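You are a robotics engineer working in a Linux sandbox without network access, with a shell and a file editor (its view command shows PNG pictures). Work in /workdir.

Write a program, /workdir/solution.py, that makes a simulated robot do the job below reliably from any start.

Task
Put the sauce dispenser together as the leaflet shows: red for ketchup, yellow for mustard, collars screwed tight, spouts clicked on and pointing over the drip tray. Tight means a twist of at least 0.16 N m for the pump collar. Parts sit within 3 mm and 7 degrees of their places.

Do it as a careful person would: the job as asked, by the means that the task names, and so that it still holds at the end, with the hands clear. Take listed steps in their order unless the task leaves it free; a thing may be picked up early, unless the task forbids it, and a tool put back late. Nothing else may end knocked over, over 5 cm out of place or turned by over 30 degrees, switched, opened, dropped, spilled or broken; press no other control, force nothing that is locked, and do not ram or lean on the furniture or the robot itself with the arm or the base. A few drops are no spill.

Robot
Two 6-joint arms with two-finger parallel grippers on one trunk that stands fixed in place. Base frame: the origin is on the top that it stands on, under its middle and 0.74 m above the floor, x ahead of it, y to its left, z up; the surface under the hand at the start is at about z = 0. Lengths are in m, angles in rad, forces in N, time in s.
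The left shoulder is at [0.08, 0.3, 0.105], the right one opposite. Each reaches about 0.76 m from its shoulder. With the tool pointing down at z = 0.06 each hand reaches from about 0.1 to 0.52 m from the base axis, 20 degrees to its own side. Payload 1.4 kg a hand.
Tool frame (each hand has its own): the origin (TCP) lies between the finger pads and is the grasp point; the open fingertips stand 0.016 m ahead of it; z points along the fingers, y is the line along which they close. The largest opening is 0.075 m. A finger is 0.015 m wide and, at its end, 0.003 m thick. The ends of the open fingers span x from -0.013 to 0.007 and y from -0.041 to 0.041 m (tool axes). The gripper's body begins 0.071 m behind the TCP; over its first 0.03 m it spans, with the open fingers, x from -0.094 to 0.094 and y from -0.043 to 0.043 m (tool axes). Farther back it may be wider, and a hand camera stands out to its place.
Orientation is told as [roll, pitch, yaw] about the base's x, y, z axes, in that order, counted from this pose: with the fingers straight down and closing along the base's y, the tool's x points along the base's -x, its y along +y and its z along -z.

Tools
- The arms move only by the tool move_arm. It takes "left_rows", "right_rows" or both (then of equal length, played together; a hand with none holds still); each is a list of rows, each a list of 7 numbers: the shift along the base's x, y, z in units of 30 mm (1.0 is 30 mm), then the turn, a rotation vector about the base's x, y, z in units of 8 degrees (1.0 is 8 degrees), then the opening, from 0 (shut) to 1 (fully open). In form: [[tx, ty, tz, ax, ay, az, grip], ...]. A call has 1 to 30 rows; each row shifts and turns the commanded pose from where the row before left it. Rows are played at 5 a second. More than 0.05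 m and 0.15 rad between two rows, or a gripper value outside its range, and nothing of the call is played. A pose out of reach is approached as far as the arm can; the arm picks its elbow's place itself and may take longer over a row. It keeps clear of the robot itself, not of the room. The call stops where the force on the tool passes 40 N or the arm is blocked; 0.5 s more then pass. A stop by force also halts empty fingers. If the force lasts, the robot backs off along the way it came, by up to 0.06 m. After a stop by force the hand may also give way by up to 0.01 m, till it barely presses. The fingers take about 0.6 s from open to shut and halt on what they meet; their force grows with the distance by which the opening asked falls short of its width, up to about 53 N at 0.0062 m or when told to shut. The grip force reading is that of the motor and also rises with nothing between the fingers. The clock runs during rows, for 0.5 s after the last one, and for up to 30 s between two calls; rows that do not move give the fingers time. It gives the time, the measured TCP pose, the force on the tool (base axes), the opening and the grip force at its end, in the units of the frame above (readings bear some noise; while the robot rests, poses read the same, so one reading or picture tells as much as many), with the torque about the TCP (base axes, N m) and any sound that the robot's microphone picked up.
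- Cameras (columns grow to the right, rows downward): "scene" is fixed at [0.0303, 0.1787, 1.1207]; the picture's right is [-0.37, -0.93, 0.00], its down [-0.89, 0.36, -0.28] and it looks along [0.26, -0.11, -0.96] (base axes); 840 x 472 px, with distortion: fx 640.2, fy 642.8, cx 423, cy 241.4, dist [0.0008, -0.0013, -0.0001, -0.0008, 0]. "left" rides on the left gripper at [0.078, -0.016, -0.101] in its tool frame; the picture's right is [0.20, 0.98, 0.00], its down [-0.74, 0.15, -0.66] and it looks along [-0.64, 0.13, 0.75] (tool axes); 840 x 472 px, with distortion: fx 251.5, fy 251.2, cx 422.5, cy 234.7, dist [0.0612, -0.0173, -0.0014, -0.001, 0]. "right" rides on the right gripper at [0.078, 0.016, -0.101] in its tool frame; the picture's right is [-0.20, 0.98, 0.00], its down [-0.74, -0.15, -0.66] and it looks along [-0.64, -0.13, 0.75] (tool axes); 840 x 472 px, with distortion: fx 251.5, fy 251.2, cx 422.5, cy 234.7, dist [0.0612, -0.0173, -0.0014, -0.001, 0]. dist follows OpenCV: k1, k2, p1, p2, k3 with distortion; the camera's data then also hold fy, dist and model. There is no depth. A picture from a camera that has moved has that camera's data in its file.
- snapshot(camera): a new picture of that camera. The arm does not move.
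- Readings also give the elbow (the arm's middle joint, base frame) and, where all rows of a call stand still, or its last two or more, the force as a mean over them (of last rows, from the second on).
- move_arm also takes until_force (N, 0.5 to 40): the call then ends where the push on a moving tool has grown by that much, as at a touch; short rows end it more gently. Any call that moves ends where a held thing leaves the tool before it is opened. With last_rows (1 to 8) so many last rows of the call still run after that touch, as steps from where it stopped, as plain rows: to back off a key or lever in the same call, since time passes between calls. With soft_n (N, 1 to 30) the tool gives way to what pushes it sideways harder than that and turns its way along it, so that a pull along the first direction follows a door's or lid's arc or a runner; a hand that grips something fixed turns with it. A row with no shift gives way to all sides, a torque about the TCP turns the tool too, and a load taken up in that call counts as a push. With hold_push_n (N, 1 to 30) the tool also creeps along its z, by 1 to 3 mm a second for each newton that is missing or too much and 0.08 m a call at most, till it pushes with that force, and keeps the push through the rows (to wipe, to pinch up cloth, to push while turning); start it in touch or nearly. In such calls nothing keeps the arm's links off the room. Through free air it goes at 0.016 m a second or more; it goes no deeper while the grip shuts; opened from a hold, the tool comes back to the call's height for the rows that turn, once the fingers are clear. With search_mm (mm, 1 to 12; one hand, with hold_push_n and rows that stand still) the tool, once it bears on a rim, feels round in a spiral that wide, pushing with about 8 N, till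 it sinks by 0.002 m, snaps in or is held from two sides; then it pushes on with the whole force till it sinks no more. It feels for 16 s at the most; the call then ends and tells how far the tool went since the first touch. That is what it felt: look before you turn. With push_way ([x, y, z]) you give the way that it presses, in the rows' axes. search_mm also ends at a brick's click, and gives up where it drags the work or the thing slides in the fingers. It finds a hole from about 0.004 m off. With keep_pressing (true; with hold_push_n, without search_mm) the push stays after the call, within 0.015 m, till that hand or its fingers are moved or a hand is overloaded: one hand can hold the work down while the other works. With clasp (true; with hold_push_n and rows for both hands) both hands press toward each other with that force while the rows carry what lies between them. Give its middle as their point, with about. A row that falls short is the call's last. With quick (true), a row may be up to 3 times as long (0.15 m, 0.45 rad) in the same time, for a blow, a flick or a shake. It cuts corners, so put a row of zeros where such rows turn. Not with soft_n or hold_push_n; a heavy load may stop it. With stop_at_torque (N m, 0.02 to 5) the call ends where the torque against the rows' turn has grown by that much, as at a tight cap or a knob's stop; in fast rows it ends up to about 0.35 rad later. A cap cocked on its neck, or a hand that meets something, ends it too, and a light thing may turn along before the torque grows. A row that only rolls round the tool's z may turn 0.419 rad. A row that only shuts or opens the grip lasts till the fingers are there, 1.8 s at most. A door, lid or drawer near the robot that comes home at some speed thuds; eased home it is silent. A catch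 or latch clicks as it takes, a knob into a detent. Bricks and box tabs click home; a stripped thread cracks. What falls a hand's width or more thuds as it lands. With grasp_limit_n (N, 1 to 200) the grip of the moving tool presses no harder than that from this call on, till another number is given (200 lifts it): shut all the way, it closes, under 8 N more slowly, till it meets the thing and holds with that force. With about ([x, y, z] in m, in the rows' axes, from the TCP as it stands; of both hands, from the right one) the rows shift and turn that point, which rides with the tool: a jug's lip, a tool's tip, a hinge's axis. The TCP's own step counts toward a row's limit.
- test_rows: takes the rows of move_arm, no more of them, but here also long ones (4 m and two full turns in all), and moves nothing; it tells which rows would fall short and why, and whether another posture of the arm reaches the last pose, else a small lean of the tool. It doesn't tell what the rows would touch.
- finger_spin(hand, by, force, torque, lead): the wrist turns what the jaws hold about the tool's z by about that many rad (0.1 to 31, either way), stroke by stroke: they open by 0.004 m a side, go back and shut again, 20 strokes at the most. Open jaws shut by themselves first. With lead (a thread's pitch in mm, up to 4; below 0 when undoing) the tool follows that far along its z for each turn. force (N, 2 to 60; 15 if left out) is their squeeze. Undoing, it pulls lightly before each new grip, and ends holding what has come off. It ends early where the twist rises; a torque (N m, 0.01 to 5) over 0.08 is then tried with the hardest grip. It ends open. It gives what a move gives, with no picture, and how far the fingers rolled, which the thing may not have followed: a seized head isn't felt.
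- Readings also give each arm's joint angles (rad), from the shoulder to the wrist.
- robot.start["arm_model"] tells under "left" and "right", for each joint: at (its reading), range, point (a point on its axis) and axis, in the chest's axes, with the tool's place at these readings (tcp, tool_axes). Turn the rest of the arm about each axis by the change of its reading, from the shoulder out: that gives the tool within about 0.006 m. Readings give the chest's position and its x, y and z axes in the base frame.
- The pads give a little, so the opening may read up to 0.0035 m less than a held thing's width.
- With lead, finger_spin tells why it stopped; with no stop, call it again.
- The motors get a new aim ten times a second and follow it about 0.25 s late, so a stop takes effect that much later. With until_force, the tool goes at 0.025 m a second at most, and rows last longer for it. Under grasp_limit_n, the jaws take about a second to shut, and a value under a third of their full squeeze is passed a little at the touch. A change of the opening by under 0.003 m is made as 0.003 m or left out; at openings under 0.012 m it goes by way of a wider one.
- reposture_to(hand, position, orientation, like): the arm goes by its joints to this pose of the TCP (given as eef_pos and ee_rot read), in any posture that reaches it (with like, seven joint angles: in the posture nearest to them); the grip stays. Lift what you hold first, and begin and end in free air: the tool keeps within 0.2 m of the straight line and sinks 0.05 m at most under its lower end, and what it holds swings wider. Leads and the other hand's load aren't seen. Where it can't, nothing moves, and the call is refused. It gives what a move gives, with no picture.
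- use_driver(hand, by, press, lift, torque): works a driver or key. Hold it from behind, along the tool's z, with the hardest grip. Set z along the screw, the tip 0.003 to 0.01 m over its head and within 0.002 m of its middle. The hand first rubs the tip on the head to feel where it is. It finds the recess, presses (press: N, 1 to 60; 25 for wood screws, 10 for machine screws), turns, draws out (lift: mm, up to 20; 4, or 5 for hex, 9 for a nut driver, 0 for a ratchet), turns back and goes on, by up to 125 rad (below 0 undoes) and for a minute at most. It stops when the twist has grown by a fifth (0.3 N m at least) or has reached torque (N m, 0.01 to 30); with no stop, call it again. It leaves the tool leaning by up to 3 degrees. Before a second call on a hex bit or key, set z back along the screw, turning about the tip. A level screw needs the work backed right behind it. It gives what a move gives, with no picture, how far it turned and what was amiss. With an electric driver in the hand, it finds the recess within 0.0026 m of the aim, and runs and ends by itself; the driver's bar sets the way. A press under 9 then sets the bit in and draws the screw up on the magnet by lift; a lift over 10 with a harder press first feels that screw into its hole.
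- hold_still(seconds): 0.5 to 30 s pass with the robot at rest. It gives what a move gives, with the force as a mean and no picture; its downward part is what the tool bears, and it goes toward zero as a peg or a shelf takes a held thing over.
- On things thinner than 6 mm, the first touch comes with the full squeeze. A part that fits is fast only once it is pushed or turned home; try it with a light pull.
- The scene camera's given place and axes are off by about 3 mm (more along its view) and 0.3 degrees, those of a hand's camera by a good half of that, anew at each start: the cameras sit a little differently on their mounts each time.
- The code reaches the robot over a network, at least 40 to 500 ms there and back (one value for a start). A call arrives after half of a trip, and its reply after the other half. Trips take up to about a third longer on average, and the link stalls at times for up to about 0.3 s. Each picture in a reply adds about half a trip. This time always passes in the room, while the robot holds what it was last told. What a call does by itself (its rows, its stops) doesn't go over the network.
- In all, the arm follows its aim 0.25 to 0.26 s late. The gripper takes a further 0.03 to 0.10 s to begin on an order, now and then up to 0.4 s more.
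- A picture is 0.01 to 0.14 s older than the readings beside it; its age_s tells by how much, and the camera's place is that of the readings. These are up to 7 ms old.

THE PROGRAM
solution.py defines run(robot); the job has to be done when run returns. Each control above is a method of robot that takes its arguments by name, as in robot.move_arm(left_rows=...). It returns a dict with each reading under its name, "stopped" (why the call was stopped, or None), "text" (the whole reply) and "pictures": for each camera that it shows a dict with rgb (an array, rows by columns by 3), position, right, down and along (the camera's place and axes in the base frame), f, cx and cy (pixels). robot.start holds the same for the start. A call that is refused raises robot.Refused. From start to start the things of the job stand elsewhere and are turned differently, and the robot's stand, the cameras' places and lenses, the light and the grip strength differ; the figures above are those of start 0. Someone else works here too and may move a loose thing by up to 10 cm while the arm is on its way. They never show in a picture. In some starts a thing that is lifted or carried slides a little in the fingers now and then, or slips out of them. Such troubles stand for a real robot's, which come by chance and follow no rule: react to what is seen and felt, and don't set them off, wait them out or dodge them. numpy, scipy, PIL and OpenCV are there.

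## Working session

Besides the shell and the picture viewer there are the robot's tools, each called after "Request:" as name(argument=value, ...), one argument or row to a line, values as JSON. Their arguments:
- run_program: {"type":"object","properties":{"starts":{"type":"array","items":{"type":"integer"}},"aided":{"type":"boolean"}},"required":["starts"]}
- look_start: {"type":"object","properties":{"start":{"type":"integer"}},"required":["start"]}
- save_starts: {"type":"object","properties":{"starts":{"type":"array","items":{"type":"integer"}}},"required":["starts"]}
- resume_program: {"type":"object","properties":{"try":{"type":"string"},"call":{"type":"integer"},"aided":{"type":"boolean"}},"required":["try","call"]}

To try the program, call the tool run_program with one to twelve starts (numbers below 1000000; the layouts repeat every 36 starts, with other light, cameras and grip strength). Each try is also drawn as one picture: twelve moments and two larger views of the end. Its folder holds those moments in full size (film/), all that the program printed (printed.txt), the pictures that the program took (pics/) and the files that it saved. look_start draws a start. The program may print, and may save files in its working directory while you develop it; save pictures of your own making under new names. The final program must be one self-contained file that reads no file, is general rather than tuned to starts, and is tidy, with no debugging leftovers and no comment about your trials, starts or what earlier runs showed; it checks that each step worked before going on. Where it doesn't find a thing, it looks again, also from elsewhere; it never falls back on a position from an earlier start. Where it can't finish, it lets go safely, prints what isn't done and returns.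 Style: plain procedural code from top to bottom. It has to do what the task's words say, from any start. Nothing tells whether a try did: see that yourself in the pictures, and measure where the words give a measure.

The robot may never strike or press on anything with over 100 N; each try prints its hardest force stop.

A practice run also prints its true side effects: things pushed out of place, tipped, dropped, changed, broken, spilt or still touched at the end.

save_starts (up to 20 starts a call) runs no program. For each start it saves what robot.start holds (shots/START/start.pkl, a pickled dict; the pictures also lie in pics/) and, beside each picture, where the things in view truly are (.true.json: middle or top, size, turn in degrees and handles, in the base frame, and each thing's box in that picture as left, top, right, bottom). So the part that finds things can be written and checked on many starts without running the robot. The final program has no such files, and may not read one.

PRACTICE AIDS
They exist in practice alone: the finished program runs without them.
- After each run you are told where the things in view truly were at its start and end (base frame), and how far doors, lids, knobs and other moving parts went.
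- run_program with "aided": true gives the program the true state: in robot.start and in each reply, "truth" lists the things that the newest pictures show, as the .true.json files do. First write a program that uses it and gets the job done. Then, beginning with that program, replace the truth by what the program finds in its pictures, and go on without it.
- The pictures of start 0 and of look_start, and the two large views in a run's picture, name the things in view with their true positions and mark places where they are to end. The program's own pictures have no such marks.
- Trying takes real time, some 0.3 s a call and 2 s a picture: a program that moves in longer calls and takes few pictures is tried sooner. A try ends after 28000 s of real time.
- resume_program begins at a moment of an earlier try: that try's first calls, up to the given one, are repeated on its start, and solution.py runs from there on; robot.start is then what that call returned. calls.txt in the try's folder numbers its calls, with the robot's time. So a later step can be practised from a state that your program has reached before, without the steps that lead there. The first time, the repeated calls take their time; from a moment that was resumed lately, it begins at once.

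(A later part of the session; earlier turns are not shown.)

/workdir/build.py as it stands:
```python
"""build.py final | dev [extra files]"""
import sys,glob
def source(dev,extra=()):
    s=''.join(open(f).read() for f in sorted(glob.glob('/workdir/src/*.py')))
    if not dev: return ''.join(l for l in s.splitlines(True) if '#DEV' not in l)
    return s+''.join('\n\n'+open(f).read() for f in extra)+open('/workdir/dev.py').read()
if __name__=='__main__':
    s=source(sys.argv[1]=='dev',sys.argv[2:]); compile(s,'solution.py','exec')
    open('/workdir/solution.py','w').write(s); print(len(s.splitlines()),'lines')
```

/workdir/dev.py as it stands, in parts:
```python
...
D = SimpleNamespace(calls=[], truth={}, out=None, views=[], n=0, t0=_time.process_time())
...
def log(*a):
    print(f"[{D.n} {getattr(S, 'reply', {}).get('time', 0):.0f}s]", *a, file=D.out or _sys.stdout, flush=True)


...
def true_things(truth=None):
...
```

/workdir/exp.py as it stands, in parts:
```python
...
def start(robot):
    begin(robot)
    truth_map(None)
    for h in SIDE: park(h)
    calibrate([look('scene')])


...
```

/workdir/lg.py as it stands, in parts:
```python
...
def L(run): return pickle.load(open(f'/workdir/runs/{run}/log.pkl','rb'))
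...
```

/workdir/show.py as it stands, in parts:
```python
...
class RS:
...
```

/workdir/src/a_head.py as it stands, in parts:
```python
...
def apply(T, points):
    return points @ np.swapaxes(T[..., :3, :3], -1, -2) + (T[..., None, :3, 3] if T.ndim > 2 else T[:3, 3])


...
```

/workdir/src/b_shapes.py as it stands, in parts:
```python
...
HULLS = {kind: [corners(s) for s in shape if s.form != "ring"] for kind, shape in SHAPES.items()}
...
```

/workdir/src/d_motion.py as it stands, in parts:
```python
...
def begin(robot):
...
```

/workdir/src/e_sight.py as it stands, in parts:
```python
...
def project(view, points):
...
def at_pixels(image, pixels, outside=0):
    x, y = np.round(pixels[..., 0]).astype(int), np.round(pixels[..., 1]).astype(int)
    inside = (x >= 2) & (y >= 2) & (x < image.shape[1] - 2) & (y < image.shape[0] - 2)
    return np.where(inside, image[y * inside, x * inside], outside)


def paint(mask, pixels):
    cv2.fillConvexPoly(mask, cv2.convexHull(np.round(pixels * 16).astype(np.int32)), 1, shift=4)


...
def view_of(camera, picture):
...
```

View /workdir/v/a.png

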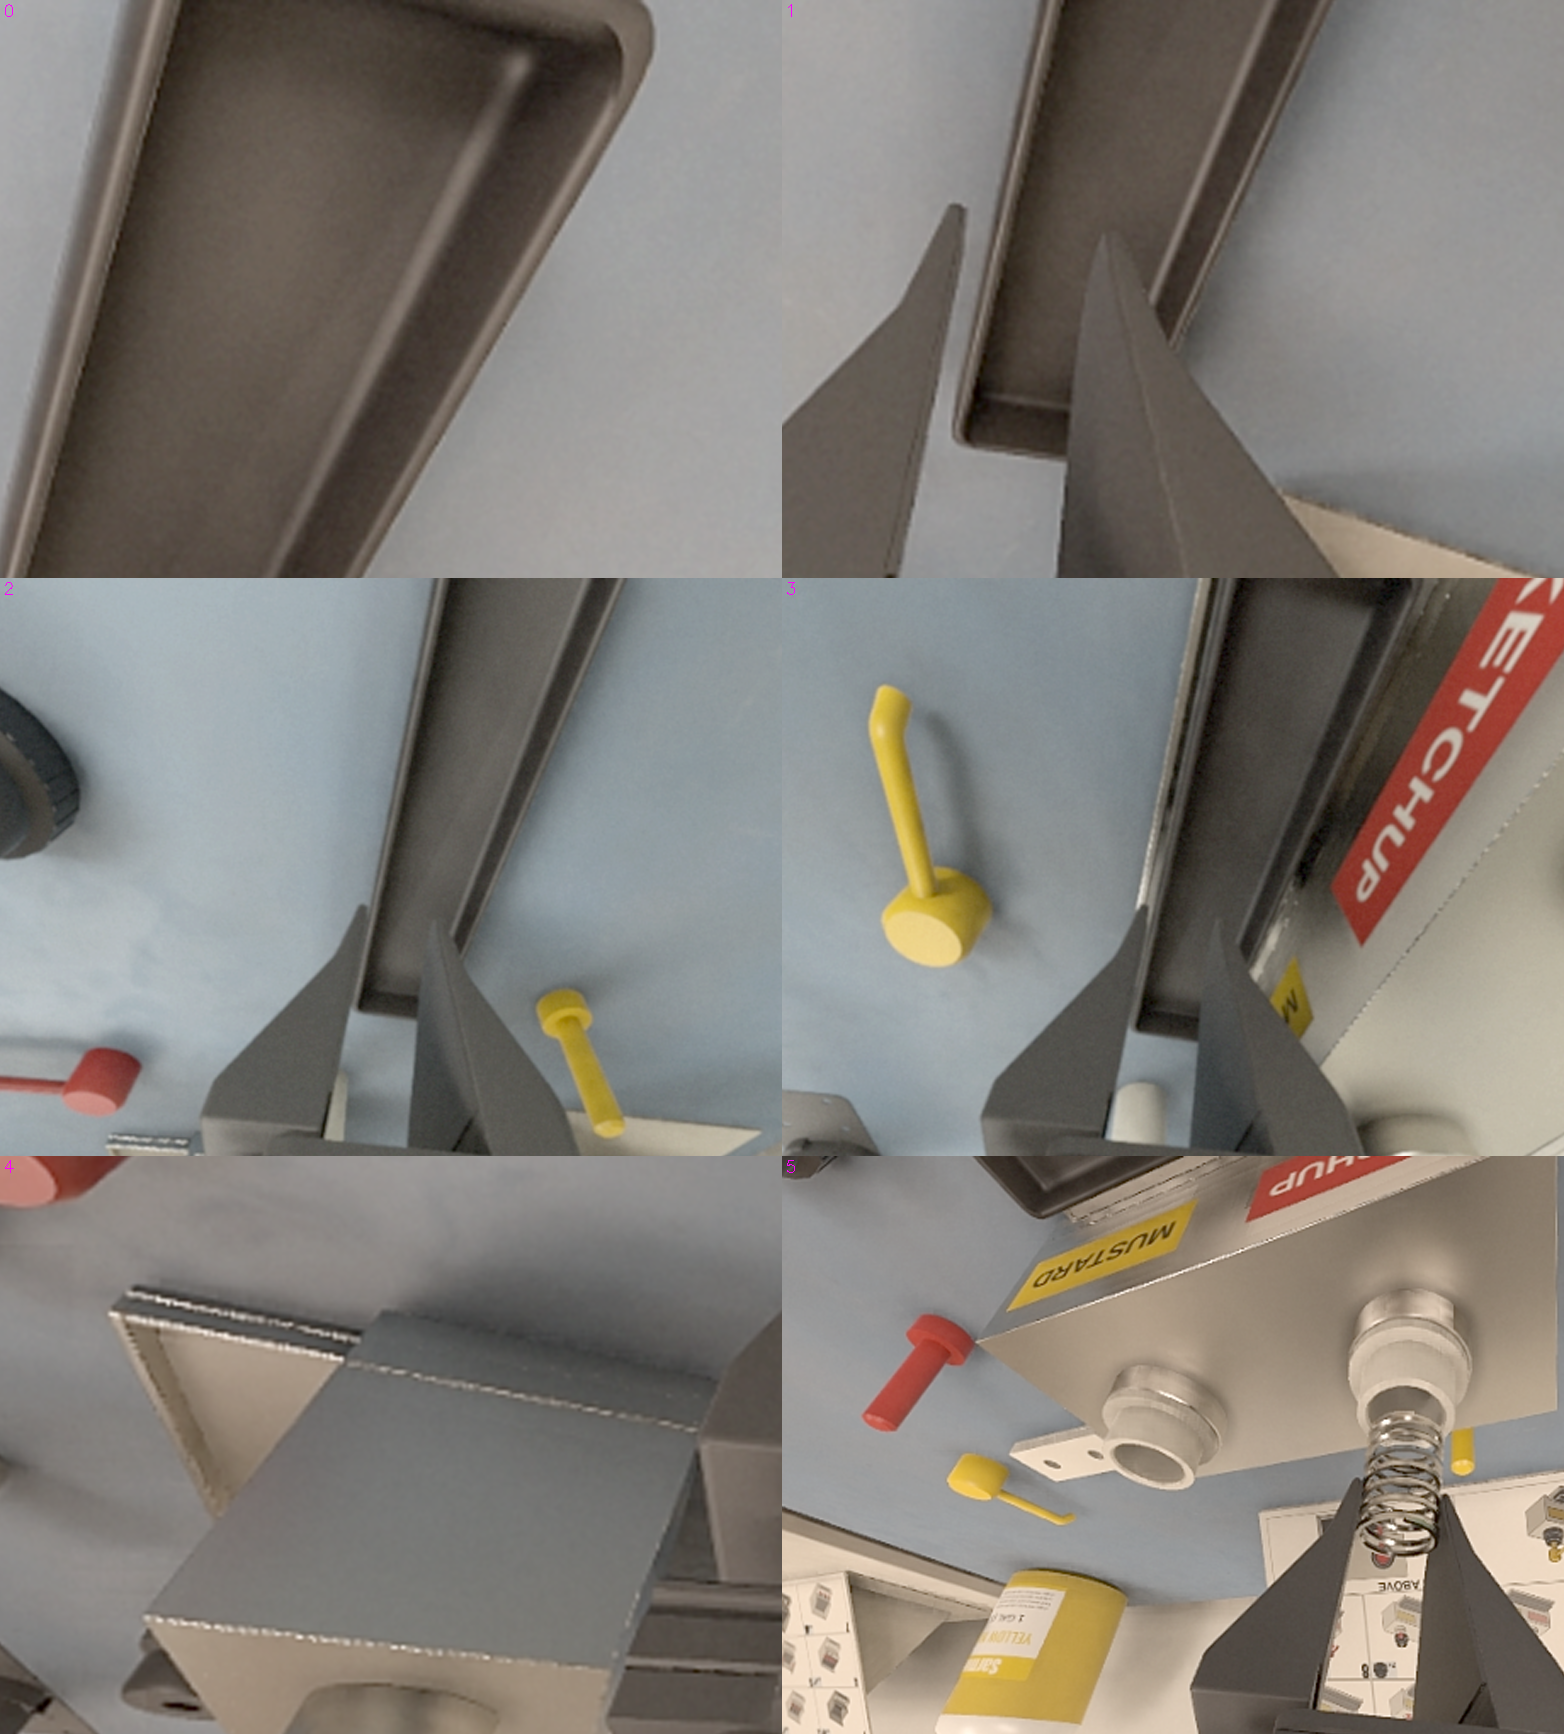

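```bash
cd /workdir && cat mont.py maps.py lg.py | head -60; cat > off.py <<'E'
from show import *
import json
def load(s):
    st=pickle.load(open(f'/workdir/shots/{s}/start.pkl','rb')); begin(RS(st))
    tr={c:json.load(open(f'/workdir/shots/{s}/pics/000_{c}.true.json'))['things'] for c in ('scene','left','right')}
    allt={(t['name'],tuple(t['centre'])):t for c in tr for t in tr[c]}
    D.truth=list(allt.values())
    vs={}
    for c in tr: vs[c]=view_of(c,st['pictures'][c]); vs[c].rgb=st['pictures'][c]['rgb']
    return vs,tr
E
python - <<'E'
from off import *
rows={}
for s in range(36):
    vs,tr=load(s); v=vs['scene']; L=np.log(v.image+6); beta=L[...,2]-L[...,0]; lum=L.mean(2); gam=L[...,1]-L[...,0]
    g=np.stack(np.meshgrid(np.arange(.15,.55,.01),np.arange(-.4,.4,.01),[0]),-1).reshape(-1,3); u=project(v,g); ok=~at_pixels(v.robot,u,True)
    tb,tl,tg=(np.median(at_pixels(m,u[ok])) for m in (beta,lum,gam))
    rows.setdefault('table',[]).append([tb,tl,tg,*np.percentile(at_pixels(beta,u[ok]),[25,90])-tb])
    rb=v.robot&(lum>tl+.3); rows.setdefault('arm',[]).append([np.median(beta[rb])-tb,np.median(lum[rb])-tl,np.median(gam[rb])-tg,0,0])
    for k,T,t in true_things(tr['scene']):
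        m=np.zeros(beta.shape,np.uint8)
        for h in HULLS[k]: paint(m,project(v,apply(T,h)))
        m=(cv2.erode(m,np.ones((5,5)))>0)&~v.robot
        if m.sum()>15:
            if k in('plunger','spout'): k+='R' if np.median(gam[m])-tg<-.75 else 'Y'
            rows.setdefault(k,[]).append([np.median(beta[m])-tb,np.median(lum[m])-tl,np.median(gam[m])-tg,*np.percentile(lum[m],[15,85])-tl])
for k,r in rows.items():
    r=np.array(r); print(k,len(r),'beta',np.percentile(r[:,0],[0,10,50,90,100]).round(2),'lum',np.percentile(r[:,1],[0,10,50,90,100]).round(2),'gam',np.percentile(r[:,2],[0,50,100]).round(2),np.median(r[:,3:],0).round(2))
E
```

```text
import pickle,sys,cv2,numpy as np
def load(s): return pickle.load(open(f'/workdir/shots/{s}/start.pkl','rb'))
if __name__=='__main__':
    cam=sys.argv[1]; ss=[int(x) for x in sys.argv[3:]]
    ims=[]
    for s in ss:
        im=load(s)['pictures'][cam]['rgb'][:,:,::-1].copy()
        cv2.putText(im,str(s),(5,25),0,0.9,(0,0,255),2); ims.append(im)
    while len(ims)%2: ims.append(ims[0]*0)
    cv2.imwrite(sys.argv[2],np.vstack([np.hstack(ims[i:i+2]) for i in range(0,len(ims),2)]))
import json,numpy as np,cv2
def draw(s,S=420):
    im=np.full((int(1.15*S),int(1.5*S),3),255,np.uint8)
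    f=lambda x,y:(int((0.85-y)*S),int((0.95-x)*S))
    for y in (.3,-.3):
        cv2.circle(im,f(.06,y),int(.045*S),(0,0,0),-1)
        for r in (.15,.5,.6): cv2.circle(im,f(.06,y),int(r*S),(220,220,220),1)
    cv2.circle(im,f(0,0),int(.05*S),(90,0,0),-1)
    seen={}
    for c in ('scene','left','right'):
        for x in json.load(open(f'shots/{s}/pics/000_{c}.true.json'))['things']:
            seen[(x['name'],tuple(x['centre']))]=x
    col={'sauce dispenser':(100,100,100),'drip tray':(0,0,0),'pump barrel':(200,150,0),'valve ball':(0,160,0),'pump spring':(200,0,200),'pump plunger':(0,0,255),'pump collar':(0,0,0),'pump spout':(0,140,255),'ball rest':(150,150,150)}
    for x in seen.values():
        a=np.radians(x['yaw']);u=np.array([np.cos(a),np.sin(a)]);v=np.array([-u[1],u[0]]);c=np.array(x['centre'][:2]);sx,sy,_=x['size']
        k=col.get(x['name'],(180,180,255))
        if abs(sx-sy)<.01: cv2.circle(im,f(*c),int(sx/2*S),k,-1)
        else:
            cv2.polylines(im,[np.array([f(*(c+i*sx/2*u+j*sy/2*v)) for i,j in((1,1),(1,-1),(-1,-1),(-1,1))])],True,k,2)
            cv2.line(im,f(*c),f(*(c-v*sy/2)),k,1)
    cv2.putText(im,str(s),(5,25),0,0.9,(0,0,255),2); cv2.rectangle(im,(0,0),(im.shape[1]-1,im.shape[0]-1),(0,0,0))
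    return im
for k in range(3):
    ims=[draw(s,300) for s in range(k*12,k*12+12)]
    cv2.imwrite(f'v/m{k}.png',np.vstack([np.hstack(ims[i:i+4]) for i in range(0,12,4)]))
import pickle,sys,cv2,numpy as np
def L(run): return pickle.load(open(f'/workdir/runs/{run}/log.pkl','rb'))
def sheet(ims,path,cols=2,scale=1,labels=None):
    ims=[cv2.resize(np.ascontiguousarray(i),None,fx=scale,fy=scale,interpolation=cv2.INTER_AREA if scale<1 else cv2.INTER_CUBIC) for i in ims]
    H=max(i.shape[0] for i in ims);W=max(i.shape[1] for i in ims)
    ims=[np.pad(i,((0,H-i.shape[0]),(0,W-i.shape[1]),(0,0))) for i in ims]
    for k,i in enumerate(ims): cv2.putText(i,str(labels[k] if labels else k),(3,16),0,.55,(255,0,255),1)
    while len(ims)%cols: ims.append(ims[0]*0)
    cv2.imwrite(path,np.vstack([np.hstack(ims[i:i+cols]) for i in range(0,len(ims),cols)])[:,:,::-1])
if __name__=='__main__':
    l=L(sys.argv[1]); ks=[int(x) for x in sys.argv[4:]] or range(len(l))
    sheet([l[k]['pic']['rgb'] for k in ks],'/workdir/v/a.png',int(sys.argv[2]),float(sys.argv[3]),[f"{k} {l[k]['tag']}" for k in ks])
table 36 beta [0.03 0.07 0.15 0.21 0.23] lum [4.48 4.58 4.66 4.83 4.92] gam [0.04 0.09 0.14] [-0.08  0.05]
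arm 36 beta [-0.27 -0.26 -0.24 -0.15 -0.03] lum [0.39 0.5  0.63 0.72 0.76] gam [-0.14 -0.12 -0.02] [0. 0.]
dispenser 36 beta [-0.46 -0.44 -0.42 -0.39 -0.1 ] lum [-0.47 -0.27 -0.18 -0.04  0.08] gam [-0.2  -0.19 -0.11] [-0.35 -0.06]
barrel 62 beta [-0.35 -0.33 -0.32 -0.3  -0.27] lum [-0.01  0.13  0.3   0.41  0.48] gam [-0.16 -0.14 -0.11] [-0.45  0.49]
ball 39 beta [-0.34 -0.31 -0.28 -0.16  0.02] lum [-0.76 -0.24 -0.03  0.07  0.14] gam [-0.16 -0.13  0.01] [-0.2   0.15]
spring 64 beta [-0.29 -0.26 -0.21 -0.11 -0.06] lum [-0.97 -0.78 -0.57 -0.36 -0.19] gam [-0.14 -0.09 -0.02] [-0.81 -0.24]
plungerR 31 beta [-1.44 -1.42 -1.3  -1.18 -0.89] lum [-0.86 -0.7  -0.52 -0.32 -0.24] gam [-1.28 -1.13 -0.78] [-0.65 -0.37]
plungerY 29 beta [-1.92 -1.77 -1.5  -1.33 -0.69] lum [-0.75 -0.32 -0.14  0.05  0.13] gam [-0.63 -0.31 -0.23] [-0.25  0.04]
collar 59 beta [-0.28 -0.27 -0.25 -0.23 -0.2 ] lum [-1.07 -0.93 -0.74 -0.59 -0.15] gam [-0.15 -0.13 -0.11] [-1.04 -0.64]
spoutR 28 beta [-1.53 -1.51 -1.42 -1.2  -1.06] lum [-0.68 -0.57 -0.35 -0.1   0.02] gam [-1.27 -1.21 -0.9 ] [-0.49 -0.25]
spoutY 34 beta [-1.98 -1.88 -1.81 -1.56 -0.09] lum [-0.51 -0.13  0.03  0.19  0.21] gam [-0.33 -0.31 -0.09] [-0.09  0.11]
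rest 33 beta [-0.35 -0.34 -0.32 -0.31 -0.27] lum [0.43 0.5  0.57 0.66 0.76] gam [-0.16 -0.14 -0.12] [0.46 0.61]
tray 33 beta [-0.31 -0.3  -0.28 -0.26 -0.13] lum [-1.27 -1.2  -0.93 -0.76 -0.34] gam [-0.16 -0.14 -0.12] [-1.21 -0.74]
```

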